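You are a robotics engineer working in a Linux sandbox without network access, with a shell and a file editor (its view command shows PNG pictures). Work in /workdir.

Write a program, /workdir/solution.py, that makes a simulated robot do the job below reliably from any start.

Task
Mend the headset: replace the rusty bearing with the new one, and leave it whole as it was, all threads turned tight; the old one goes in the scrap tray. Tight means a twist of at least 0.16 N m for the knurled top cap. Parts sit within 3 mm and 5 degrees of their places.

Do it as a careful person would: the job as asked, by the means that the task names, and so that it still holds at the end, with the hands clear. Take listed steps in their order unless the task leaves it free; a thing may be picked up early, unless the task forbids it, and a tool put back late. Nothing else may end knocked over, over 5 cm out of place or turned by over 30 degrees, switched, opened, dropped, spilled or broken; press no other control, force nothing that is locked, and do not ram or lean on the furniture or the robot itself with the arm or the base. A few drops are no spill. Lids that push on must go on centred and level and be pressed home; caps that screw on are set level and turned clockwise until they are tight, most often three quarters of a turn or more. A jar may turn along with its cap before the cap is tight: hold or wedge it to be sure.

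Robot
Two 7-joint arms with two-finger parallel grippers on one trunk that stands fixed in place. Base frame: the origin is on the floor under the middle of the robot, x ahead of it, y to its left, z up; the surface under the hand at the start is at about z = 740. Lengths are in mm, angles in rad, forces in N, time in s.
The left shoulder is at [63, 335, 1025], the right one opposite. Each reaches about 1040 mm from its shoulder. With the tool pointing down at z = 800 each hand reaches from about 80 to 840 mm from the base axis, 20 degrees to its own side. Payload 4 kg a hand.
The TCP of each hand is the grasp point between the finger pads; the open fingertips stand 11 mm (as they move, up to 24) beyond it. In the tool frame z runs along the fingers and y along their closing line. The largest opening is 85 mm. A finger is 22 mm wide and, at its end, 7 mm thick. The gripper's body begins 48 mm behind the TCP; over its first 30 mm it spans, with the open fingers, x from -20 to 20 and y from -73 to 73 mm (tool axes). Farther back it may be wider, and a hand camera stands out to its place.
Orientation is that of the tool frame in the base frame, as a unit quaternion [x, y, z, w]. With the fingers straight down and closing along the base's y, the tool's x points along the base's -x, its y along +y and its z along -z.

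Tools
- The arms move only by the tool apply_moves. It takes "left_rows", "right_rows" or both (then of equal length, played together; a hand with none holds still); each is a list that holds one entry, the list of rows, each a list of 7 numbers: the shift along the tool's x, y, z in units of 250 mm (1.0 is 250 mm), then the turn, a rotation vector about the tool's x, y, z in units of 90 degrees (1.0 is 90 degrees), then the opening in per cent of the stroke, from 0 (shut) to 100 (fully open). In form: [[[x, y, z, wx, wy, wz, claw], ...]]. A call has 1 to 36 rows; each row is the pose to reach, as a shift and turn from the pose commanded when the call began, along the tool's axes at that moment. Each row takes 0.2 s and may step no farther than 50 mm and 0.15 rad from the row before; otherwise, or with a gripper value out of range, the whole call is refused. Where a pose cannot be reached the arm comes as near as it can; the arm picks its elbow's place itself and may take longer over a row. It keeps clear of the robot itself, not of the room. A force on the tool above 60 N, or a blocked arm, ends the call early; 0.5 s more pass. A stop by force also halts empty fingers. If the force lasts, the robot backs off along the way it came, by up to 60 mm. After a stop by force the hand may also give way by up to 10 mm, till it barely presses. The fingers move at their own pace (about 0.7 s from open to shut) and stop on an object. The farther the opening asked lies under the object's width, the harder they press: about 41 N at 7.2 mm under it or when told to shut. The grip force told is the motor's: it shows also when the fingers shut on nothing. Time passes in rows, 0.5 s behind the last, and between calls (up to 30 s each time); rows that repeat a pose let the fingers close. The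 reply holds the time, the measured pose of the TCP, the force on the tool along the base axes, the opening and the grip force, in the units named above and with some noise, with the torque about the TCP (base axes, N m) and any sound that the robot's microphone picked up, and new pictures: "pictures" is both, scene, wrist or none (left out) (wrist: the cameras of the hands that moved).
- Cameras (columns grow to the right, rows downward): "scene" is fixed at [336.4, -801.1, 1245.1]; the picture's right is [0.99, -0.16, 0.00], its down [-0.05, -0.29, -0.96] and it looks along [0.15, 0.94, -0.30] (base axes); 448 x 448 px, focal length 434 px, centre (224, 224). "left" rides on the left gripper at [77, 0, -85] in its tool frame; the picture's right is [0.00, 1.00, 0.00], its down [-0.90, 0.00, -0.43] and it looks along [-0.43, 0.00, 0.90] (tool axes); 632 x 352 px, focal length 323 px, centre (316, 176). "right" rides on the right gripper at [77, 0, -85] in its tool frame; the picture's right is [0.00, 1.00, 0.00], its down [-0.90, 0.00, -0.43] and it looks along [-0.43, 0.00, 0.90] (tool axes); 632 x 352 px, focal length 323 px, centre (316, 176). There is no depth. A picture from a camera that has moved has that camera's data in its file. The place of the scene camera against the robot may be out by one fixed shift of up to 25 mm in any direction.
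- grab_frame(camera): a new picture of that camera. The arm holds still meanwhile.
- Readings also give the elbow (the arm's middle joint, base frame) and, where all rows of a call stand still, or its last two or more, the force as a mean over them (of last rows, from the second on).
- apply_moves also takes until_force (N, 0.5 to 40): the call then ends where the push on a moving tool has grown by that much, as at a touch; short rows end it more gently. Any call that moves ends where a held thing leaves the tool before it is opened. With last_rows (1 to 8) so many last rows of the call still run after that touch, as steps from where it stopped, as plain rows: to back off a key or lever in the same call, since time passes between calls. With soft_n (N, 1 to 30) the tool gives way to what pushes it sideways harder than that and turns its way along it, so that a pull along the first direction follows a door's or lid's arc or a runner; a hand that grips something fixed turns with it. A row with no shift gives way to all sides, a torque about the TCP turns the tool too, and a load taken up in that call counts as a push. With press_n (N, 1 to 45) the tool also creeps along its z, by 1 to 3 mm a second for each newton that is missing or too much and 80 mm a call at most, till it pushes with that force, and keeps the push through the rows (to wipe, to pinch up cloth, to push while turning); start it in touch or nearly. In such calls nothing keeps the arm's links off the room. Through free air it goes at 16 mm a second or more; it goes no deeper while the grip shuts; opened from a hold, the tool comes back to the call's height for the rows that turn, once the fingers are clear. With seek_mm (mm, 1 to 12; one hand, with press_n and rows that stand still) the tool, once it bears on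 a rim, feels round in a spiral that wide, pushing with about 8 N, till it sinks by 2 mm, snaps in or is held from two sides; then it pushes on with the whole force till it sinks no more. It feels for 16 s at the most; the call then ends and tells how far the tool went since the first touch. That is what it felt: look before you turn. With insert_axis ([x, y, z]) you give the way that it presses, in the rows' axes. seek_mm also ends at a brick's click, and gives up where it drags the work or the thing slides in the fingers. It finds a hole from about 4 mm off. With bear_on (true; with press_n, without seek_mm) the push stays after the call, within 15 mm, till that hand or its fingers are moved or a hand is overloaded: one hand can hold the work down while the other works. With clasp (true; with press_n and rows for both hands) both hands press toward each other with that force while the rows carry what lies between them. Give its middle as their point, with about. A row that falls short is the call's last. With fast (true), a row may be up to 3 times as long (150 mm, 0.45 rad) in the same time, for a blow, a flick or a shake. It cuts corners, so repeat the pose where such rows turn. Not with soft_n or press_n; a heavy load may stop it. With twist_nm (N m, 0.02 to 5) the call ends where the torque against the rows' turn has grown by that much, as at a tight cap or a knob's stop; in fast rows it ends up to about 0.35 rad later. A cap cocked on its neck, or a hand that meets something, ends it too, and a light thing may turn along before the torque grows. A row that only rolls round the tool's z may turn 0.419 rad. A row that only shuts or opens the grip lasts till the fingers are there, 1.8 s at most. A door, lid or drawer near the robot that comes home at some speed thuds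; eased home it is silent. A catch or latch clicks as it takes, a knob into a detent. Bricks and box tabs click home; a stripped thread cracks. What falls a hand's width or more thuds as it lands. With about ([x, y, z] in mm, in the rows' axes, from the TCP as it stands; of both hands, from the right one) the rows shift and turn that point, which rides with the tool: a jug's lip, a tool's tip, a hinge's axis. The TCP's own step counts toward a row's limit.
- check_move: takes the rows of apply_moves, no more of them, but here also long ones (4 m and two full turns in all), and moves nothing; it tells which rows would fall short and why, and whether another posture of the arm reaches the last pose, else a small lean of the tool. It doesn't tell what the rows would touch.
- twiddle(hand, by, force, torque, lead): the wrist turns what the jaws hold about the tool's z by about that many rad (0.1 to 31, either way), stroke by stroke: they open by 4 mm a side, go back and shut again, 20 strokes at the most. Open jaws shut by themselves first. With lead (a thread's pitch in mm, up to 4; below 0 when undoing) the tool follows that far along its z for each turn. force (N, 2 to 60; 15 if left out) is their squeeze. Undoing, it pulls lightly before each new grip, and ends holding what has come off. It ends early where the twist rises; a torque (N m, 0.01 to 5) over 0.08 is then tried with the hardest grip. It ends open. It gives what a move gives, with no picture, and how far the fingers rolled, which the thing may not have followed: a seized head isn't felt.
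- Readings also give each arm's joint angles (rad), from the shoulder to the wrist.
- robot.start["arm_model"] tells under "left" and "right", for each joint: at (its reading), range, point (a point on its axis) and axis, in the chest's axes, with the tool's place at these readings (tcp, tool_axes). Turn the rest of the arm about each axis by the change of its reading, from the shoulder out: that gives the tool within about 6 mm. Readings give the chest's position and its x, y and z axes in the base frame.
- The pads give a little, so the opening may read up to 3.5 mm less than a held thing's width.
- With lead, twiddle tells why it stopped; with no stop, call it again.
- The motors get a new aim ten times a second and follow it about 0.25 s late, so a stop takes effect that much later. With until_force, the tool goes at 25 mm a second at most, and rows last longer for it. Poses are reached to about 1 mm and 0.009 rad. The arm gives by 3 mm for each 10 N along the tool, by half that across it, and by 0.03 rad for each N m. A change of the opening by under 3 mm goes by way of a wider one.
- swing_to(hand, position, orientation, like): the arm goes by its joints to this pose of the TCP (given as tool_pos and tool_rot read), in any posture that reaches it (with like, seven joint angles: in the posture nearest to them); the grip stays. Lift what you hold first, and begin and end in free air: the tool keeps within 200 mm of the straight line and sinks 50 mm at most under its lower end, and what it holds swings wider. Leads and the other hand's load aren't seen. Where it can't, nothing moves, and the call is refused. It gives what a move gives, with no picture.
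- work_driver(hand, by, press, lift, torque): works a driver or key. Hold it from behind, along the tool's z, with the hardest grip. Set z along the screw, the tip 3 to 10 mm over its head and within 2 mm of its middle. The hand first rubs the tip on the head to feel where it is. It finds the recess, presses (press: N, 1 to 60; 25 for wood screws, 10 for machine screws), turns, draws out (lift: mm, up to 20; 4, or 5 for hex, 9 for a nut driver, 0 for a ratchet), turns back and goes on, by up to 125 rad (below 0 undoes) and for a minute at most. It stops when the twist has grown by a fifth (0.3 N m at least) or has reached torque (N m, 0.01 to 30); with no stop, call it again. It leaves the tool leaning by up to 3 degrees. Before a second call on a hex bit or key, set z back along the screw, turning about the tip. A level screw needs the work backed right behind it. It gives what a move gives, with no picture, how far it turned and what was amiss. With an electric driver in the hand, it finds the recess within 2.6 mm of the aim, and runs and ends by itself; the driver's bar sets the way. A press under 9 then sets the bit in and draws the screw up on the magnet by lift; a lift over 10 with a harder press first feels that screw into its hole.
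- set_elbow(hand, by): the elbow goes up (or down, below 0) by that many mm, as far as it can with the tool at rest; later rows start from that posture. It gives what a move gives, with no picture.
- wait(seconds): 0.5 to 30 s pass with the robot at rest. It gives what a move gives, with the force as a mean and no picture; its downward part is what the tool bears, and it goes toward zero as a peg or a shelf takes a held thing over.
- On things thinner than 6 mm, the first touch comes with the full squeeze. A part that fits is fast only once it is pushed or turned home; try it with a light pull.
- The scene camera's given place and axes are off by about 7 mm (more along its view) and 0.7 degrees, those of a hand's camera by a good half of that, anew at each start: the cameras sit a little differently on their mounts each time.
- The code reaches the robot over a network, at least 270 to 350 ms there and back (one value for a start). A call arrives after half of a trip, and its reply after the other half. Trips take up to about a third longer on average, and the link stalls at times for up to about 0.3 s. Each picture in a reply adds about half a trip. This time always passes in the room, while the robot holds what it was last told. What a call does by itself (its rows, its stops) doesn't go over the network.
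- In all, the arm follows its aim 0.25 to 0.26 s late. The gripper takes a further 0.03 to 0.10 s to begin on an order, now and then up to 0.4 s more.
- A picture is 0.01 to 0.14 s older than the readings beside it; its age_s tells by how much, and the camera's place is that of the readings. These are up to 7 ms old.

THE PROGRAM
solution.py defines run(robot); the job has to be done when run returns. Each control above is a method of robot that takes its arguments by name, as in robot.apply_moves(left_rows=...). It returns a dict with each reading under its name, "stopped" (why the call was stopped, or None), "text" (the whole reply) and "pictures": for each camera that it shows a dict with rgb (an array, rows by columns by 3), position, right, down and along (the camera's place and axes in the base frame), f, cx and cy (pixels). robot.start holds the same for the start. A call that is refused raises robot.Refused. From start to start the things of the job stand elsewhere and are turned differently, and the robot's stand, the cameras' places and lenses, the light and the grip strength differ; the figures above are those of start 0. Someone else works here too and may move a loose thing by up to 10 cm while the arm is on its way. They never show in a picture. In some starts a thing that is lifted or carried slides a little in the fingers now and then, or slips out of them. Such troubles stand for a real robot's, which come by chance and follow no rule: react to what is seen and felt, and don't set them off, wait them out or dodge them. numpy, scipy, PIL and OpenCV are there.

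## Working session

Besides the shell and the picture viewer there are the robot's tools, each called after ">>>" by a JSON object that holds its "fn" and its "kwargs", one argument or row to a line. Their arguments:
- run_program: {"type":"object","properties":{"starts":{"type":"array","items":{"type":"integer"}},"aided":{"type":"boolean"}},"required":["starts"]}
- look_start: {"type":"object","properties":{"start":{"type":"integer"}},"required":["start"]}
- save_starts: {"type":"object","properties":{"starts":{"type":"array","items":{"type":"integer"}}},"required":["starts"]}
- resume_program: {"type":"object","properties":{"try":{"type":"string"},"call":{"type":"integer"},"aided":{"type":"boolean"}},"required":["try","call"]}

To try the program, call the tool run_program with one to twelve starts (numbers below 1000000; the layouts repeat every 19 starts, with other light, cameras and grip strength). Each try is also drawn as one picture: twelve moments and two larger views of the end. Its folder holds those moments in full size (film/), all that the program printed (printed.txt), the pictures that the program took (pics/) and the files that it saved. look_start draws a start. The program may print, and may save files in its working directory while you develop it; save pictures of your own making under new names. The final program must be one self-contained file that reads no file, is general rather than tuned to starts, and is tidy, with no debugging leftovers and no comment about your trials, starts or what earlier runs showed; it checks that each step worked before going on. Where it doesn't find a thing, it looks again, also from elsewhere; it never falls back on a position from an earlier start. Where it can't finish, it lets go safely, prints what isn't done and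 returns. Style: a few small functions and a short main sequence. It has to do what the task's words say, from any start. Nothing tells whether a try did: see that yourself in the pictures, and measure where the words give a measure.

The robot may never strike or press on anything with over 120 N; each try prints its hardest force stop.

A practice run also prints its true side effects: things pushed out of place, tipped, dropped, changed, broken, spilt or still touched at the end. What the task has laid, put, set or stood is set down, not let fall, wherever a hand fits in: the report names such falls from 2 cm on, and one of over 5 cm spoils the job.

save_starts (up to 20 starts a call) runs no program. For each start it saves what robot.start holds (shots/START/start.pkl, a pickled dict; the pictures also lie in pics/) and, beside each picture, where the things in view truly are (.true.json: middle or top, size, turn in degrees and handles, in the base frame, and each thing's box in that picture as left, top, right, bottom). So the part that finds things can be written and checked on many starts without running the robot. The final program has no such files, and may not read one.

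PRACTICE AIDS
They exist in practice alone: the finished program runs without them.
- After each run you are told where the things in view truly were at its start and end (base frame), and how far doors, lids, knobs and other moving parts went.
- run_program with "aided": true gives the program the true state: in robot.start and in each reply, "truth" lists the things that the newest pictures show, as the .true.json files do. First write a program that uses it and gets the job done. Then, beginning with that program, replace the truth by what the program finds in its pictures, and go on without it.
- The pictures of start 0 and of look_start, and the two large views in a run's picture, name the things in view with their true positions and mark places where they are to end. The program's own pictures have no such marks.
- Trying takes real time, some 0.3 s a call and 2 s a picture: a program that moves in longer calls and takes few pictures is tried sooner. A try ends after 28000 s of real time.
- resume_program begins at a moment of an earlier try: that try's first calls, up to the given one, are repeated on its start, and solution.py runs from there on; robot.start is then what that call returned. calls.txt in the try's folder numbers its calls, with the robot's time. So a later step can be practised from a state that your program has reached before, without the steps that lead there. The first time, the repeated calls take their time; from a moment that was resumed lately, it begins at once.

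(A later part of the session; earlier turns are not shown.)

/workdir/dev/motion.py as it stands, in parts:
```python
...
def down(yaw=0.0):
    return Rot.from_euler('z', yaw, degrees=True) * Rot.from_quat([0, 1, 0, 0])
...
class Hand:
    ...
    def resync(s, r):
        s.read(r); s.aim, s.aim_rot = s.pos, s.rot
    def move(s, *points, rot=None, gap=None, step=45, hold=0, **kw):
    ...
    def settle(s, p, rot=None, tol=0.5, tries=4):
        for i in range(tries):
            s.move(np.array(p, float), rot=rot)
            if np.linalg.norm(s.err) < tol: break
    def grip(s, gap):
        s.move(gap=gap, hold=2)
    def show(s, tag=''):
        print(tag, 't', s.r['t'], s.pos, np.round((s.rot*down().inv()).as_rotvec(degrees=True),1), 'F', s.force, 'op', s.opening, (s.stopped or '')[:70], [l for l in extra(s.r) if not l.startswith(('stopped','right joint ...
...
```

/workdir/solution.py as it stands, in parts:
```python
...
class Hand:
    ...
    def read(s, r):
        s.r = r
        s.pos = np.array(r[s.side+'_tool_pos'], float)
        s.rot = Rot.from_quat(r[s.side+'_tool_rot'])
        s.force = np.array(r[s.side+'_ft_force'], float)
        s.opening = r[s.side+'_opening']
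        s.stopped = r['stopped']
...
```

>>> {"fn": "run_program", "kwargs": {
  "starts": [6,7,4],
  "aided": true
}}

```text
start 6: the program crashed; ended at 6 s after 3 calls; force stops 0; side effects: none; picture: runs/012_start6/film.png
truly, at the start (base frame, mm): new bearing middle [316.0, -170.0, 765.0], turned -90.0 degrees; black dust cover middle [501.0, -40.0, 982.0], turned -90.0 degrees; gold steerer spacer middle [501.0, -40.0, 993.0], turned -90.0 degrees; orange steerer spacer middle [501.0, -40.0, 1003.0], turned -90.0 degrees; teal collar clamp middle [501.0, -33.0, 1019.0], turned -90.0 degrees; knurled top cap middle [501.0, -40.0, 1031.0], turned -90.0 degrees; rusty bearing middle [501.0, -40.0, 972.0], turned -90.0 degrees; scrap tray top [331.0, 300.0, 756.0], turned 90.0 degrees; purple scooter frame middle [501.0, 263.0, 890.0], turned -90.0 degrees; scrap tray middle [331.0, 300.0, 764.0], turned -90.0 degrees; headset kit board middle [416.0, 130.0, 800.0], turned -90.0 degrees
truly, at the end (base frame, mm): new bearing middle [316.0, -170.0, 765.0], turned -90.0 degrees; black dust cover middle [501.0, -40.0, 982.0], turned -90.0 degrees; gold steerer spacer middle [501.0, -40.0, 993.0], turned -90.0 degrees; orange steerer spacer middle [501.0, -40.0, 1003.0], turned -90.0 degrees; teal collar clamp middle [501.0, -33.0, 1019.0], turned -90.0 degrees; knurled top cap middle [501.0, -40.0, 1031.0], turned -90.0 degrees; rusty bearing middle [501.0, -40.0, 972.0], turned -90.0 degrees; scrap tray top [331.0, 300.0, 756.0], turned 90.0 degrees; purple scooter frame middle [501.0, 263.0, 890.0], turned -90.0 degrees
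Traceback (most recent call last):
  File "solution.py", line 93, in run
    h.move(V(450,Y,1190)); snap('survey')
                           ~~~~^^^^^^^^^^
  File "solution.py", line 67, in snap
    r=robot.grab_frame(camera='right'); h.read(r)
                                        ~~~~~~^^^
  File "solution.py", line 16, in read
    s.pos = np.array(r[s.side+'_tool_pos'], float)
                     ~^^^^^^^^^^^^^^^^^^^^
KeyError: 'right_tool_pos'

start 7: the program crashed; ended at 5 s after 3 calls; force stops 0; side effects: none; picture: runs/012_start7/film.png
truly, at the start (base frame, mm): new bearing middle [466.0, -220.0, 765.0], turned -90.0 degrees; black dust cover middle [651.0, -90.0, 982.0], turned -90.0 degrees; gold steerer spacer middle [651.0, -90.0, 993.0], turned -90.0 degrees; orange steerer spacer middle [651.0, -90.0, 1003.0], turned -90.0 degrees; teal collar clamp middle [651.0, -83.0, 1019.0], turned -90.0 degrees; knurled top cap middle [651.0, -90.0, 1031.0], turned -90.0 degrees; rusty bearing middle [651.0, -90.0, 972.0], turned -90.0 degrees; scrap tray top [481.0, 250.0, 756.0], turned 90.0 degrees
truly, at the end (base frame, mm): new bearing middle [466.0, -220.0, 765.0], turned -90.0 degrees; black dust cover middle [651.0, -90.0, 982.0], turned -90.0 degrees; gold steerer spacer middle [651.0, -90.0, 993.0], turned -90.0 degrees; orange steerer spacer middle [651.0, -90.0, 1003.0], turned -90.0 degrees; teal collar clamp middle [651.0, -83.0, 1019.0], turned -90.0 degrees; knurled top cap middle [651.0, -90.0, 1031.0], turned -90.0 degrees; rusty bearing middle [651.0, -90.0, 972.0], turned -90.0 degrees; scrap tray top [481.0, 250.0, 756.0], turned 90.0 degrees
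Traceback (most recent call last):
  File "solution.py", line 93, in run
    h.move(V(450,Y,1190)); snap('survey')
                           ~~~~^^^^^^^^^^
  File "solution.py", line 67, in snap
    r=robot.grab_frame(camera='right'); h.read(r)
                                        ~~~~~~^^^
  File "solution.py", line 16, in read
    s.pos = np.array(r[s.side+'_tool_pos'], float)
                     ~^^^^^^^^^^^^^^^^^^^^
KeyError: 'right_tool_pos'

start 4: the program crashed; ended at 5 s after 3 calls; force stops 0; side effects: none; picture: runs/012_start4/film.png
truly, at the start (base frame, mm): new bearing middle [416.0, -170.0, 765.0], turned -90.0 degrees; black dust cover middle [601.0, -40.0, 982.0], turned -90.0 degrees; gold steerer spacer middle [601.0, -40.0, 993.0], turned -90.0 degrees; orange steerer spacer middle [601.0, -40.0, 1003.0], turned -90.0 degrees; teal collar clamp middle [601.0, -33.0, 1019.0], turned -90.0 degrees; knurled top cap middle [601.0, -40.0, 1031.0], turned -90.0 degrees; rusty bearing middle [601.0, -40.0, 972.0], turned -90.0 degrees; scrap tray top [431.0, 300.0, 756.0], turned 90.0 degrees; purple scooter frame middle [601.0, 263.0, 890.0], turned -90.0 degrees
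truly, at the end (base frame, mm): new bearing middle [416.0, -170.0, 765.0], turned -90.0 degrees; black dust cover middle [601.0, -40.0, 982.0], turned -90.0 degrees; gold steerer spacer middle [601.0, -40.0, 993.0], turned -90.0 degrees; orange steerer spacer middle [601.0, -40.0, 1003.0], turned -90.0 degrees; teal collar clamp middle [601.0, -33.0, 1019.0], turned -90.0 degrees; knurled top cap middle [601.0, -40.0, 1031.0], turned -90.0 degrees; rusty bearing middle [601.0, -40.0, 972.0], turned -90.0 degrees; scrap tray top [431.0, 300.0, 756.0], turned 90.0 degrees; purple scooter frame middle [601.0, 263.0, 890.0], turned -90.0 degrees
Traceback (most recent call last):
  File "solution.py", line 93, in run
    h.move(V(450,Y,1190)); snap('survey')
                           ~~~~^^^^^^^^^^
  File "solution.py", line 67, in snap
    r=robot.grab_frame(camera='right'); h.read(r)
                                        ~~~~~~^^^
  File "solution.py", line 16, in read
    s.pos = np.array(r[s.side+'_tool_pos'], float)
                     ~^^^^^^^^^^^^^^^^^^^^
KeyError: 'right_tool_pos'
```

```bash
cd /workdir; python3 - <<'E'
s=open('solution.py').read()
s=s.replace("r=robot.grab_frame(camera='right'); h.read(r)","r=robot.apply_moves(right_rows=[[[0,0,0,0,0,0,h.gap/0.85]]],pictures='wrist'); h.read(r)")
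open('solution.py','w').write(s)
E
```

```text
(no output)
```

>>> {"fn": "run_program", "kwargs": {
  "starts": [6,7,4],
  "aided": true
}}

```text
start 6: the program ran to its end; ended at 751 s after 396 calls; force stops 0; side effects: hs cap is still touched; picture: runs/013_start6/film.png
truly, at the start (base frame, mm): new bearing middle [316.0, -170.0, 765.0], turned -90.0 degrees; black dust cover middle [501.0, -40.0, 982.0], turned -90.0 degrees; gold steerer spacer middle [501.0, -40.0, 993.0], turned -90.0 degrees; orange steerer spacer middle [501.0, -40.0, 1003.0], turned -90.0 degrees; teal collar clamp middle [501.0, -33.0, 1019.0], turned -90.0 degrees; knurled top cap middle [501.0, -40.0, 1031.0], turned -90.0 degrees; rusty bearing middle [501.0, -40.0, 972.0], turned -90.0 degrees; scrap tray top [331.0, 300.0, 756.0], turned 90.0 degrees; purple scooter frame middle [501.0, 263.0, 890.0], turned -90.0 degrees; scrap tray middle [331.0, 300.0, 764.0], turned -90.0 degrees; headset kit board middle [416.0, 130.0, 800.0], turned -90.0 degrees
truly, at the end (base frame, mm): new bearing middle [502.0, -40.0, 973.0], turned -90.0 degrees; black dust cover middle [502.0, -40.0, 982.0], turned -90.0 degrees; gold steerer spacer middle [502.0, -40.0, 993.0], turned -90.0 degrees; orange steerer spacer middle [502.0, -40.0, 1003.0], turned -90.0 degrees; teal collar clamp middle [502.0, -34.0, 1019.0], turned -90.0 degrees; knurled top cap middle [502.0, -40.0, 1035.0], turned 85.0 degrees; rusty bearing middle [330.0, 300.0, 759.0], turned -90.0 degrees; scrap tray top [331.0, 300.0, 756.0], turned 90.0 degrees; purple scooter frame middle [501.0, 263.0, 890.0], turned -90.0 degrees; headset kit board middle [416.0, 130.0, 800.0], turned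 -90.0 degrees; headset leaflet middle [812.0, 62.0, 873.0], turned -97.0 degrees
', 'strokes: 4']
tw t 176.8 [ 500.   -39.3 1055.6] [  0.5  -0.  178.5] F [ 0.2 -0.3  0. ] op 53.4  ['fingers rolled: -9.407', 'strokes: 4']
tw t 215.0 [ 500.5  -39.9 1060.2] [ -0.1   0.1 -50.1] F [ 0.3 -0.5  0.6] op 35.6 it has come off its thread and is still held ['fingers rolled: -8.552', 'strokes: 3']
start new t 495.7 [ 499.5  -38.3 1044.1] [ 0.1 -0.1 -0.2] F [ 0.2 -1.1  0.7] op 39.9  
seat t 499.4 [499.3 -39.7 993.5] [ 0.  -0.1 -0.2] F [-1.2 -1.4  7. ] op 39.9  
{'name': 'new bearing', 'centre': [500.0, -40.0, 972.0], 'size': [40.0, 40.0, 7.0], 'yaw': -90.0, 'tilt': 0, 'foot_top_z': [969.0, 976.0]}
start blue t 538.0 [ 500.9  -39.3 1042.4] [-0.2  0.2 -0.1] F [ 0.1 -1.   0.3] op 34.9  
seat t 541.3 [500.7 -39.1 998.9] [-0.1  0.1 -0.1] F [-1.2 -2.2  6.8] op 34.9  
{'name': 'blue compression ring', 'centre': [501.0, -39.0, 978.0], 'size': [35.0, 35.0, 5.0], 'yaw': -90.0, 'tilt': 0, 'foot_top_z': [976.0, 981.0]}
start dust t 580.4 [ 501.8  -39.7 1041.6] [0.  0.  0.2] F [-0.2  0.2 -0.5] op 44.5  
seat t 583.9 [500.8 -39.6 994.4] [ 0.1 -0.1  0.2] F [-3.7 -0.9  8.7] op 44.5  
{'name': 'black dust cover', 'centre': [501.0, -40.0, 982.0], 'size': [44.0, 44.0, 11.0], 'yaw': -90.0, 'tilt': 0, 'foot_top_z': [977.0, 988.0]}
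start gold t 623.5 [ 501.4  -39.8 1043.1] [ 0.  -0.2  0.2] F [ 2.2  1.8 -0.6] op 35.0  
seat t 626.2 [ 501.4  -39.4 1010.9] [-0.1 -0.3 -0.5] F [2.1 1.3 4.5] op 35.0  
{'name': 'gold steerer spacer', 'centre': [500.0, -40.0, 993.0], 'size': [35.0, 35.0, 10.0], 'yaw': -90.0, 'tilt': 0, 'foot_top_z': [988.0, 998.0]}
start orange t 667.2 [ 500.8  -40.1 1042.6] [-0.1  0.1 -0.2] F [-0.7  2.2 -1.1] op 34.9  
seat t 669.5 [ 500.9  -39.8 1020.8] [-0.1  0.  -0.2] F [-1.2  0.7  3.2] op 34.9  
{'name': 'orange steerer spacer', 'centre': [501.0, -40.0, 1003.0], 'size': [35.0, 35.0, 10.0], 'yaw': -90.0, 'tilt': 0, 'foot_top_z': [998.0, 1008.0]}
start clamp t 708.0 [ 500.5  -40.5 1041.7] [  0.3  -0.3 -90.2] F [-0.2  2.7 -1.4] op 37.7  
seat t 709.7 [ 500.9  -40.6 1030.9] [  0.3  -0.3 -90.2] F [-0.7  0.7  5.5] op 37.7  
{'name': 'teal collar clamp', 'centre': [501.0, -34.0, 1019.0], 'size': [50.0, 38.0, 22.0], 'yaw': -90.0, 'tilt': 0, 'foot_top_z': [1008.0, 1030.0]}
capdown t 749.6 [ 501.8  -39.6 1054.4] [0.  0.1 0.1] F [-2.4  0.   0.5] op 35.5 stopped in row 10 (right hand): the force on the tool changed by as mu 
{'name': 'knurled top cap', 'centre': [502.0, -40.0, 1035.0], 'size': [36.0, 36.0, 23.0], 'yaw': 85.0, 'tilt': 0, 'foot_top_z': [1024.0, 1047.0]}

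start 7: the program ran to its end; ended at 767 s after 373 calls; force stops 0; side effects: hs cap is still touched; picture: runs/013_start7/film.png
truly, at the start (base frame, mm): new bearing middle [466.0, -220.0, 765.0], turned -90.0 degrees; black dust cover middle [651.0, -90.0, 982.0], turned -90.0 degrees; gold steerer spacer middle [651.0, -90.0, 993.0], turned -90.0 degrees; orange steerer spacer middle [651.0, -90.0, 1003.0], turned -90.0 degrees; teal collar clamp middle [651.0, -83.0, 1019.0], turned -90.0 degrees; knurled top cap middle [651.0, -90.0, 1031.0], turned -90.0 degrees; rusty bearing middle [651.0, -90.0, 972.0], turned -90.0 degrees; scrap tray top [481.0, 250.0, 756.0], turned 90.0 degrees
truly, at the end (base frame, mm): new bearing middle [651.0, -90.0, 972.0], turned -90.0 degrees; black dust cover middle [651.0, -90.0, 982.0], turned -87.0 degrees; gold steerer spacer middle [651.0, -90.0, 993.0], turned -87.0 degrees; orange steerer spacer middle [651.0, -90.0, 1003.0], turned -90.0 degrees; teal collar clamp middle [651.0, -84.0, 1019.0], turned -87.0 degrees; knurled top cap middle [651.0, -90.0, 1035.0], turned 79.0 degrees; rusty bearing middle [481.0, 250.0, 759.0], turned -90.0 degrees; scrap tray top [481.0, 250.0, 756.0], turned 90.0 degrees; purple scooter frame middle [651.0, 213.0, 890.0], turned -90.0 degrees; headset kit board middle [566.0, 80.0, 800.0], turned -90.0 degrees; headset leaflet middle [956.0, -23.0, 873.0], turned -88.0 degrees
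['fingers rolled: -9.407', 'strokes: 5']
tw t 214.5 [ 651.1  -89.3 1054.7] [  0.7   1.6 178.2] F [-0.9  0.5  0.1] op 52.2  ['fingers rolled: -9.407', 'strokes: 5']
tw t 253.7 [ 654.8  -93.4 1059.8] [  0.1  -0.1 -40.6] F [-0.2  0.1 -0.3] op 35.8 it has come off its thread and is still held ['fingers rolled: -8.552', 'strokes: 3']
start new t 528.2 [ 651.   -89.7 1044.3] [ 0.1  0.  -0.1] F [-0.5 -0.6 -0.8] op 40.0  
seat t 531.9 [651.1 -89.6 993.4] [ 0.  -0.2 -0.1] F [-0.8  0.   6.6] op 40.0  
{'name': 'new bearing', 'centre': [650.0, -90.0, 972.0], 'size': [40.0, 40.0, 7.0], 'yaw': -90.0, 'tilt': 0, 'foot_top_z': [969.0, 976.0]}
start blue t 570.4 [ 650.7  -89.9 1047.9] [0.3 0.1 0.1] F [-0.3  0.2 -0.1] op 34.7 stopped in row 7 (right hand): the force on the tool changed by as muc 
{'name': 'blue compression ring', 'centre': [651.0, -90.0, 978.0], 'size': [35.0, 35.0, 5.0], 'yaw': -91.0, 'tilt': 0, 'foot_top_z': [976.0, 981.0]}
start dust t 610.0 [ 651.6  -90.2 1041. ] [ 0.1  0.  -0.1] F [ 0.3 -0.8 -0.5] op 44.7  
seat t 613.5 [651.1 -89.7 993.5] [ 0.2 -0.2 -0.1] F [-0.6  0.5  4.6] op 44.7  
{'name': 'black dust cover', 'centre': [651.0, -90.0, 982.0], 'size': [44.0, 44.0, 11.0], 'yaw': -87.0, 'tilt': 0, 'foot_top_z': [977.0, 988.0]}
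start gold t 650.6 [ 651.   -89.5 1043.3] [0.1 0.1 0.2] F [ 0.1 -0.4  0.1] op 35.0  
seat t 653.3 [ 651.   -89.9 1010.8] [ 0.1 -0.1  0.1] F [-0.3  1.1  4. ] op 35.0  
{'name': 'gold steerer spacer', 'centre': [651.0, -90.0, 993.0], 'size': [35.0, 35.0, 10.0], 'yaw': -88.0, 'tilt': 0, 'foot_top_z': [988.0, 998.0]}
start orange t 687.0 [ 651.2  -89.6 1049.4] [0.  0.  0.3] F [-1.  -0.1 -0.3] op 35.0 stopped in row 7 (right hand): the force on the tool changed by as muc 
{'name': 'orange steerer spacer', 'centre': [651.0, -90.0, 1003.0], 'size': [35.0, 35.0, 10.0], 'yaw': -91.0, 'tilt': 0, 'foot_top_z': [998.0, 1008.0]}
start clamp t 726.7 [ 651.   -89.9 1043.1] [ -0.1   0.1 -90.1] F [ 0.4  0.3 -1.2] op 38.2  
seat t 728.4 [ 651.2  -89.6 1030.9] [  0.3  -0.1 -90.1] F [-1.4 -1.   3. ] op 38.2  
{'name': 'teal collar clamp', 'centre': [651.0, -84.0, 1019.0], 'size': [50.0, 38.0, 22.0], 'yaw': -87.0, 'tilt': 0, 'foot_top_z': [1008.0, 1030.0]}
capdown t 765.8 [ 650.6  -89.8 1054.3] [-0.2  0.2 -0.1] F [0.4 0.1 0.8] op 35.1 stopped in row 11 (right hand): the force on the tool changed by as mu 
{'name': 'knurled top cap', 'centre': [651.0, -90.0, 1035.0], 'size': [36.0, 36.0, 23.0], 'yaw': 79.0, 'tilt': 0, 'foot_top_z': [1024.0, 1047.0]}

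start 4: the program ran to its end; ended at 753 s after 382 calls; force stops 0; side effects: hs cap is still touched; picture: runs/013_start4/film.png
truly, at the start (base frame, mm): new bearing middle [416.0, -170.0, 765.0], turned -90.0 degrees; black dust cover middle [601.0, -40.0, 982.0], turned -90.0 degrees; gold steerer spacer middle [601.0, -40.0, 993.0], turned -90.0 degrees; orange steerer spacer middle [601.0, -40.0, 1003.0], turned -90.0 degrees; teal collar clamp middle [601.0, -33.0, 1019.0], turned -90.0 degrees; knurled top cap middle [601.0, -40.0, 1031.0], turned -90.0 degrees; rusty bearing middle [601.0, -40.0, 972.0], turned -90.0 degrees; scrap tray top [431.0, 300.0, 756.0], turned 90.0 degrees; purple scooter frame middle [601.0, 263.0, 890.0], turned -90.0 degrees
truly, at the end (base frame, mm): new bearing middle [601.0, -39.0, 972.0], turned -90.0 degrees; black dust cover middle [602.0, -40.0, 982.0], turned -90.0 degrees; gold steerer spacer middle [601.0, -39.0, 993.0], turned -90.0 degrees; orange steerer spacer middle [601.0, -40.0, 1003.0], turned -90.0 degrees; teal collar clamp middle [601.0, -33.0, 1019.0], turned -91.0 degrees; knurled top cap middle [601.0, -40.0, 1035.0], turned -92.0 degrees; rusty bearing middle [430.0, 302.0, 759.0], turned -90.0 degrees; scrap tray top [431.0, 300.0, 756.0], turned 90.0 degrees; purple scooter frame middle [601.0, 263.0, 890.0], turned -90.0 degrees; headset kit board middle [516.0, 130.0, 800.0], turned -90.0 degrees
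ed: -9.407', 'strokes: 5']
tw t 196.6 [ 601.2  -39.8 1056.9] [ 0.2  0.1 -1.6] F [-1.5  0.1 -0.1] op 53.5  ['fingers rolled: -9.407', 'strokes: 4']
tw t 235.1 [ 601.1  -39.7 1060. ] [ 0.2 -0.2  9.5] F [-0.2 -0.5 -0.3] op 36.0 it has come off its thread and is still held ['fingers rolled: -6.458', 'strokes: 3']
start new t 509.4 [ 601.3  -39.8 1043.9] [ 0.  -0.1 -0.1] F [0.1 0.2 0.4] op 39.6  
seat t 513.0 [601.3 -39.5 993.4] [ 0.  -0.2 -0.1] F [ 0.2 -0.2  5.6] op 39.6  
{'name': 'new bearing', 'centre': [601.0, -39.0, 972.0], 'size': [40.0, 40.0, 7.0], 'yaw': -90.0, 'tilt': 0, 'foot_top_z': [969.0, 976.0]}
start blue t 548.0 [ 600.6  -39.9 1048.4] [ 0.  -0.1  0. ] F [-0.1 -0.5 -0.3] op 34.9 stopped in row 8 (right hand): the force on the tool changed by as muc 
{'name': 'blue compression ring', 'centre': [602.0, -40.0, 1025.0], 'size': [35.0, 35.0, 5.0], 'yaw': -92.0, 'tilt': 17, 'foot_top_z': [1017.0, 1034.0]}
start dust t 588.5 [ 601.9  -39.6 1041. ] [ 0.1 -0.2  0.1] F [-0.9  0.9  0.1] op 44.2  
seat t 592.0 [600.9 -39.7 993.3] [ 0.1 -0.3  0.1] F [-0.3 -0.2  4.7] op 44.2  
{'name': 'black dust cover', 'centre': [601.0, -40.0, 982.0], 'size': [44.0, 44.0, 11.0], 'yaw': -90.0, 'tilt': 0, 'foot_top_z': [977.0, 988.0]}
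start gold t 632.2 [ 601.3  -39.9 1043.4] [0.  0.1 0.3] F [ 0.7  0.1 -0.7] op 34.6  
seat t 634.9 [ 601.1  -39.7 1010.7] [ 0.  -0.1  0.5] F [-0.5 -0.2  3.9] op 34.6  
{'name': 'gold steerer spacer', 'centre': [601.0, -40.0, 993.0], 'size': [35.0, 35.0, 10.0], 'yaw': -90.0, 'tilt': 0, 'foot_top_z': [988.0, 998.0]}
start orange t 673.4 [ 601.2  -39.5 1043.5] [ 0.  -0.1  0.3] F [ 0.   0.  -0.1] op 35.0  
seat t 675.6 [ 601.3  -39.9 1020.9] [ 0.  -0.1  0.3] F [-2.2  1.2  4.5] op 35.0  
{'name': 'orange steerer spacer', 'centre': [601.0, -40.0, 1003.0], 'size': [35.0, 35.0, 10.0], 'yaw': -90.0, 'tilt': 0, 'foot_top_z': [998.0, 1008.0]}
start clamp t 713.2 [ 601.5  -39.7 1042.9] [ -0.1   0.1 -90.2] F [-0.9 -0.7 -0.5] op 37.7  
seat t 715.0 [ 601.1  -39.7 1030.9] [  0.1   0.1 -90.2] F [-0.3 -0.5  5.1] op 37.7  
{'name': 'teal collar clamp', 'centre': [601.0, -33.0, 1019.0], 'size': [50.0, 38.0, 22.0], 'yaw': -91.0, 'tilt': 0, 'foot_top_z': [1008.0, 1030.0]}
capdown t 752.1 [ 601.   -39.6 1054.3] [-0.2  0.   0.1] F [0.3 0.8 0.2] op 36.1 stopped in row 9 (right hand): the force on the tool changed by as muc 
{'name': 'knurled top cap', 'centre': [601.0, -40.0, 1035.0], 'size': [36.0, 36.0, 23.0], 'yaw': -92.0, 'tilt': 0, 'foot_top_z': [1024.0, 1047.0]}
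```

```bash
cd /workdir; cp solution.py dev/collect.py; ls runs/013_start4; grep -E '^(touch|press|tw)' runs/013_start*/printed.txt | cut -c1-170; cat dev/motion.py > solution.py; cat >> solution.py <<'E'
def run(robot):
    h = Hand(robot, 'right')
    X,Y=601.2,-39.7
    def st():
        r=robot.grab_frame(camera='right'); print([(t['name'][:6],t['centre'],t['yaw'],t['tilt']) for t in r['truth'] if 'centre' in t and any(k in t['name'] for k in ('cap','clamp'))])
    for i in range(6):
        h.resync(robot.twiddle(hand='right', by=9.4, lead=1.0, force=20, torque=0.25)); h.show('tw'); print(h.r['right_ft_torque']); st()
        if h.stopped: break
    h.gap=h.opening; h.settle([X,Y,1054.5],down(0)); h.grip(0)
    for tq in (0.2,0.3,0.4):
        r0=h.rot
        h.move(rot=h.aim_rot*Rot.from_rotvec([0,0,0.4]),twist_nm=tq,hold=0); h.show('twist'); print(h.r['right_ft_torque'], (r0.inv()*h.rot).as_rotvec(degrees=True)); st()
        h.grip(50); h.move(rot=down(0)); h.grip(0)
E
```

```text
calls.txt
film
film.png
log.pkl
pics
printed.txt
solution.py
runs/013_start4/printed.txt:touch t 45.0 [ 496.  -169.9  790.1] [-0.2 -0.1 -0.3] F [0.  0.4 1.3] op 14.5 stopped in row 8 (right hand): the force on the tool changed by a
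runs/013_start4/printed.txt:press t 46.4 [ 496.1 -169.9  790. ] [-0.1 -0.2 -0.3] F [-1.  -1.2  4.6] op 14.1  
runs/013_start4/printed.txt:tw t 140.4 [ 600.7  -39.4 1056.4] [-0.7  0.5 -2.1] F [ 0.5 -0.3  0. ] op 53.5  ['fingers rolled: -9.407', 'strokes: 5']
runs/013_start4/printed.txt:tw t 196.6 [ 601.2  -39.8 1056.9] [ 0.2  0.1 -1.6] F [-1.5  0.1 -0.1] op 53.5  ['fingers rolled: -9.407', 'strokes: 4']
runs/013_start4/printed.txt:tw t 235.1 [ 601.1  -39.7 1060. ] [ 0.2 -0.2  9.5] F [-0.2 -0.5 -0.3] op 36.0 it has come off its thread and is still held ['fingers rolled: -
runs/013_start6/printed.txt:touch t 46.6 [ 396.4 -169.   790.2] [0.  0.  0.1] F [ 1.1  0.  -0.1] op 13.5 stopped in row 6 (right hand): the force on the tool changed by a
runs/013_start6/printed.txt:press t 48.0 [ 396.4 -169.   790.2] [-0.1  0.1  0.1] F [-2.8  0.7  2.6] op 13.5  
runs/013_start6/printed.txt:tw t 124.7 [ 500.3  -39.6 1055.9] [  0.2   0.5 178.5] F [ 0.5 -0.3  0.4] op 53.4  ['fingers rolled: -9.407', 'strokes: 4']
runs/013_start6/printed.txt:tw t 176.8 [ 500.   -39.3 1055.6] [  0.5  -0.  178.5] F [ 0.2 -0.3  0. ] op 53.4  ['fingers rolled: -9.407', 'strokes: 4']
runs/013_start6/printed.txt:tw t 215.0 [ 500.5  -39.9 1060.2] [ -0.1   0.1 -50.1] F [ 0.3 -0.5  0.6] op 35.6 it has come off its thread and is still held ['fingers rolled
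runs/013_start7/printed.txt:touch t 45.5 [ 546.  -219.8  790.1] [-0.1  0.   0. ] F [-0.1 -0.2 -0.3] op 14.5 stopped in row 7 (right hand): the force on the tool changed b
runs/013_start7/printed.txt:press t 47.0 [ 546.  -219.8  790. ] [-0.1  0.   0. ] F [-0.8 -0.2  3.4] op 14.5  
runs/013_start7/printed.txt:tw t 137.8 [ 650.8  -89.8 1059.4] [   1.9    1.7 -172.9] F [-0.2  0.1  0. ] op 53.3  ['fingers rolled: -9.407', 'strokes: 5']
runs/013_start7/printed.txt:tw t 214.5 [ 651.1  -89.3 1054.7] [  0.7   1.6 178.2] F [-0.9  0.5  0.1] op 52.2  ['fingers rolled: -9.407', 'strokes: 5']
runs/013_start7/printed.txt:tw t 253.7 [ 654.8  -93.4 1059.8] [  0.1  -0.1 -40.6] F [-0.2  0.1 -0.3] op 35.8 it has come off its thread and is still held ['fingers rolled
```

>>> {"fn": "resume_program", "kwargs": {
  "try": "013_start4",
  "call": 382,
  "aided": true
}}

```text
start 4: the program ran to its end; ended at 775 s after 22 calls; force stops 1, the hardest at 85 N; side effects: none; picture: runs/014_start4/film.png
truly, at the start (base frame, mm): new bearing middle [416.0, -170.0, 765.0], turned -90.0 degrees; black dust cover middle [601.0, -40.0, 982.0], turned -90.0 degrees; gold steerer spacer middle [601.0, -40.0, 993.0], turned -90.0 degrees; orange steerer spacer middle [601.0, -40.0, 1003.0], turned -90.0 degrees; teal collar clamp middle [601.0, -33.0, 1019.0], turned -90.0 degrees; knurled top cap middle [601.0, -40.0, 1031.0], turned -90.0 degrees; rusty bearing middle [601.0, -40.0, 972.0], turned -90.0 degrees; scrap tray top [431.0, 300.0, 756.0], turned 90.0 degrees; purple scooter frame middle [601.0, 263.0, 890.0], turned -90.0 degrees
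truly, at the end (base frame, mm): new bearing middle [250.0, -88.0, 765.0], turned -101.0 degrees; blue compression ring middle [436.0, -14.0, 991.0], turned -102.0 degrees; orange steerer spacer middle [320.0, -190.0, 757.0], turned -101.0 degrees; teal collar clamp middle [410.0, -146.0, 763.0], turned -101.0 degrees; knurled top cap middle [331.0, -103.0, 766.0], turned -103.0 degrees; rusty bearing middle [436.0, -14.0, 985.0], turned -104.0 degrees; scrap tray top [355.0, 370.0, 756.0], turned 79.0 degrees; purple scooter frame middle [504.0, 277.0, 892.0], turned -103.0 degrees; headset kit board middle [405.0, 187.0, 800.0], turned -101.0 degrees
tw t 745.5 [ 491.6  -60.7 1183. ] [-1.5 -7.1 -2.4] F [ 0.2  0.2 -0.5] op 0.0 the jaws are shut, and hold nothing ['stops so far: 1, the hardest at 85 N', 'fingers rolled: 0.0', 'strokes: 0']
[0.01, 0.02, 0.01]
[('teal c', [410.0, -146.0, 763.0], -101.0, 0), ('knurle', [331.0, -103.0, 766.0], -103.0, 0)]
twist t 754.1 [ 601.   -39.2 1053.7] [  0.1   0.2 -23.1] F [-0.6 -0.2 -0.4] op 0.0  ['stops so far: 1, the hardest at 85 N']
[-0.03, 0.01, 0.01] [-0.02560849  0.09447455 23.1838704 ]
[('teal c', [410.0, -146.0, 763.0], -101.0, 0), ('knurle', [331.0, -103.0, 766.0], -103.0, 0)]
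twist t 761.5 [ 600.6  -39.6 1054. ] [ -0.2  -0.2 -23.2] F [-0.4 -0.8  0.2] op 0.0  ['stops so far: 1, the hardest at 85 N']
[0.01, -0.02, 0.01] [1.63757444e-01 1.83362208e-02 2.30665045e+01]
[('teal c', [410.0, -146.0, 763.0], -101.0, 0), ('knurle', [331.0, -103.0, 766.0], -103.0, 0)]
twist t 769.1 [ 599.9  -39.4 1054.2] [  0.   0. -23.] F [ 0.3  0.1 -0.4] op 0.0  ['stops so far: 1, the hardest at 85 N']
[0.03, 0.0, 0.02] [ 0.13602033  0.09010337 23.07154013]
[('teal c', [410.0, -146.0, 763.0], -101.0, 0), ('knurle', [331.0, -103.0, 766.0], -103.0, 0)]
```

```bash
cd /workdir && ls && ls runs dev && cat dev/motion.py && cat dev/collect.py | sed -n '/^def find/,$p' | head -200
```

```text
dev
mont.py
pics
runs
shots
solution.py
start0
summ.py
view
dev:
base.py
cam.py
collect.py
m.py
motion.py

runs:
002_start8
003_start8
004_start8
005_start8
006_start8
007_start8
008_start0
008_start1
008_start2
008_start8
009_start0
009_start3
009_start4
009_start5
009_start6
009_start8
010_start0
010_start3
010_start5
011_start0
011_start3
011_start5
012_start4
012_start6
012_start7
013_start4
013_start6
013_start7
014_start4
import numpy as np, cv2
from scipy.spatial.transform import Rotation as Rot

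def down(yaw=0.0):
    return Rot.from_euler('z', yaw, degrees=True) * Rot.from_quat([0, 1, 0, 0])
def reach(w):
    return np.sqrt(57.15**2 - (w/2 - 5)**2) - 32.8

class Hand:
    def __init__(s, robot, side):
        s.robot, s.side = robot, side
        s.read(robot.start); s.gap = 85.0
        s.aim, s.aim_rot = s.pos, s.rot
    def read(s, r):
        s.r = r
        s.pos = np.array(r[s.side+'_tool_pos'], float)
        s.rot = Rot.from_quat(r[s.side+'_tool_rot'])
        s.force = np.array(r[s.side+'_ft_force'], float)
        s.opening = r[s.side+'_opening']
        s.stopped = r['stopped']
    def resync(s, r):
        s.read(r); s.aim, s.aim_rot = s.pos, s.rot
    def move(s, *points, rot=None, gap=None, step=45, hold=0, **kw):
        rot = s.aim_rot if rot is None else rot
        s.gap = s.gap if gap is None else gap
        path = [s.aim]
        for p in points or [s.aim]:
            n = max(1, int(np.ceil(np.linalg.norm(p - path[-1]) / step)))
            path += list(np.linspace(path[-1], p, n + 1)[1:])
        turn = (s.aim_rot.inv() * rot).as_rotvec()
        need = int(np.ceil(np.linalg.norm(turn) / 0.14))
        path = path[1:] + [path[-1]] * max(0, need - len(path) + 1)
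        rows = [[*s.aim_rot.inv().apply(p - s.aim) / 250, *(turn * (k + 1) / len(path) / (np.pi / 2)), s.gap / 0.85] for k, p in enumerate(path)]
        rows += [rows[-1]] * hold
        kw.setdefault('pictures', 'none')
        s.read(s.robot.apply_moves(**{s.side+'_rows': [np.array(rows).tolist()]}, **kw))
        goal = path[-1]
        s.err = s.pos - goal
        if s.stopped or np.linalg.norm(s.err) > 5:
            s.aim, s.aim_rot = s.pos, s.rot
            return False
        s.aim = goal + 0.4 * s.err
        s.aim_rot = rot * Rot.from_rotvec(0.3 * (rot.inv() * s.rot).as_rotvec())
        return True
    def settle(s, p, rot=None, tol=0.5, tries=4):
        for i in range(tries):
            s.move(np.array(p, float), rot=rot)
            if np.linalg.norm(s.err) < tol: break
    def grip(s, gap):
        s.move(gap=gap, hold=2)
    def show(s, tag=''):
        print(tag, 't', s.r['t'], s.pos, np.round((s.rot*down().inv()).as_rotvec(degrees=True),1), 'F', s.force, 'op', s.opening, (s.stopped or '')[:70], [l for l in extra(s.r) if not l.startswith(('stopped','right joints','left joints'))] or '')
def extra(r):
    return [l for l in r['text'].split('\n') if not l.startswith(('left_','chest','right_','t:'))]
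def find(r,name):
    for t in r.get('truth',[]):
        if name in t['name'] and 'centre' in t: return t
def V(*a): return np.array(a, float)
def find(r,name):
    for t in r.get('truth',[]):
        if name in t['name'] and 'centre' in t: return t
def V(*a): return np.array(a, float)
import pickle
def run(robot):
    h = Hand(robot, 'right'); l = Hand(robot, 'left')
    l.move(V(250,520,1250))
    B = np.array(find(robot.start,'new bearing')['centre']); X,Y = B[0]+185.2, B[1]+130.3
    H = V(B[0]+80,B[1],765)
    log=[]
    def snap(tag,name=None):
        r=robot.apply_moves(right_rows=[[[0,0,0,0,0,0,h.gap/0.85]]],pictures='wrist'); h.read(r)
        log.append(dict(tag=tag,pic=r['pictures']['right'],pos=h.pos,rot=h.rot.as_quat(),opening=h.opening,truth=r['truth']))
        return find(r,name) if name else None
    def up(z=1065,**k):
        if h.aim[2]<1000: h.move(V(*h.aim[:2],max(h.aim[2],830)),V(X-130,Y,830),V(X-130,Y,z),**k)
    def take(name,w,zt,yaw=0):
        up(rot=down(yaw),gap=w+14)
        h.move(V(X,Y,1072),rot=down(yaw),gap=w+14); h.settle([X,Y,1070],down(yaw)); snap('stack '+name); h.settle([X,Y,zt+reach(w)],down(yaw)); h.grip(0)
    def off():
        h.move(V(X,Y,1062),step=15); h.move(V(X-130,Y,1062),V(X-130,Y,830))
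    def park(name,p,w,z=800):
        h.move(V(*p,830),V(*p,z)); h.settle([*p,z]); snap('hand '+name); h.move(V(*p,z-36),step=2,until_force=3); h.grip(w+14); h.move(h.aim+[0,0,45]); snap('parked '+name)
    def fetch(name,p,w,zt,yaw=0):
        if h.aim[2]>1000: h.move(V(X-130,Y,1065),V(X-130,Y,850),rot=down(0))
        h.move(V(*p,850),rot=down(yaw),gap=w+14); t=snap('far '+name,name); c=V(*t['centre'])
        if name=='clamp': c[1]-=6.2
        h.settle([c[0],c[1],t['foot_top_z'][1]+42],down(yaw)); snap('mat '+name)
        h.settle([c[0],c[1],zt+reach(w)],down(yaw),tol=0.4); h.grip(0); snap('grip '+name); h.move(h.aim+[0,0,20],step=10)
        return h.aim
    def fit(name,w,zt,yaw=0,hover=1058):
        up(hover+4); h.move(V(X,Y,hover+4)); h.settle([X,Y,hover],down(yaw)); t=snap('over '+name,name)
        z=zt+reach(w)-3
        ok=h.move(V(X,Y,hover-14),step=2,until_force=4); h.show('start '+name)
        if ok: h.move(V(X,Y,z),step=4,until_force=12); h.show('seat')
        snap('seat '+name); h.grip(w+14); h.move(V(X,Y,1070),step=20); print(snap('on '+name,name))
    try:
        h.move(V(450,Y,1190)); snap('survey')
        h.move(V(X-130,Y,1100)); h.move(V(X-130,Y,900))
        for d,yaw in [((0,0,50),0),((45,0,150),0),((-50,-60,110),0),((10,50,70),0),((0,0,50),-90),((-40,-30,130),-90),((0,0,50),-180),((-30,-40,130),-180)]:
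            h.move(H+d,rot=down(yaw),hold=1); snap('cal')
        h.move(H+[0,0,60],rot=down(0),gap=14); h.move(H+[0,0,32]); h.move(H+[0,0,15],step=1.5,until_force=3); h.show('touch'); h.move(h.aim-[0,0,1.5],hold=2); h.show('press'); h.move(H+[0,0,70],gap=85)
        up(1075)
        for yaw in (0,-90,-180):
            h.move(V(X,Y,1075),rot=down(yaw),hold=1); snap('captop')
        take('cap',36,1031)
        for by in (-9.4,-9.4,-9.4,-9.4):
            h.resync(robot.twiddle(hand='right', by=by, lead=-1.0, force=30)); h.show('tw')
            if h.opening<40: break
            h.gap=h.opening; h.settle([X,Y,1031+reach(36)],down(0))
        h.gap=0; snap('off cap'); h.move(V(X,Y,1072),step=8); h.move(V(X-130,Y,1072),rot=down(0)); h.move(V(X-130,Y,830))
        park('cap',H[:2],36,808)
        S=dict(clamp=[X-20,Y-160],orange=[X-100,Y-215],gold=[X-180,Y-215],dust=[X-180,Y-215],blue=[X-200,Y+60],rusty=[X-170,Y+340])
        for name,w,zt,yaw in [('clamp',38,1006,-90),('orange',35,998.5,0),('gold',35,988.5,0),('dust',44,972,0),('blue',35,976.5,0),('rusty',40,971.5,0)]:
            take(name,w,zt,yaw); off(); park(name,S[name],w,803)
        h.move(V(X-130,Y+100,1000),gap=85); snap('overview'); h.move(V(X-130,Y-130,1000)); snap('overview'); h.move(V(X-130,Y,900))
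        S['new']=B[:2]; S['cap']=H[:2]
        for name,w,zg,zt,yaw,hv in [('new',40,757,970.5,0,1058),('blue',35,752.1,976,0,1057),('dust',44,753,971,0,1055),('gold',35,752.1,988,0,1057),('orange',35,752.1,998,0,1057),('clamp',38,752.1,1008,-90,1057)]:
            fetch(name,S[name],w,zg,yaw); fit(name,w,zt,yaw,hv)
        fetch('cap',S['cap'],36,763); up(1070); h.move(V(X,Y,1070)); h.settle([X,Y,1066],down(0)); snap('over cap')
        h.move(V(X,Y,1046),step=1.5,until_force=4); h.show('capdown'); print(snap('seat cap','cap'))
    finally:
        pickle.dump(log,open('log.pkl','wb'))
```

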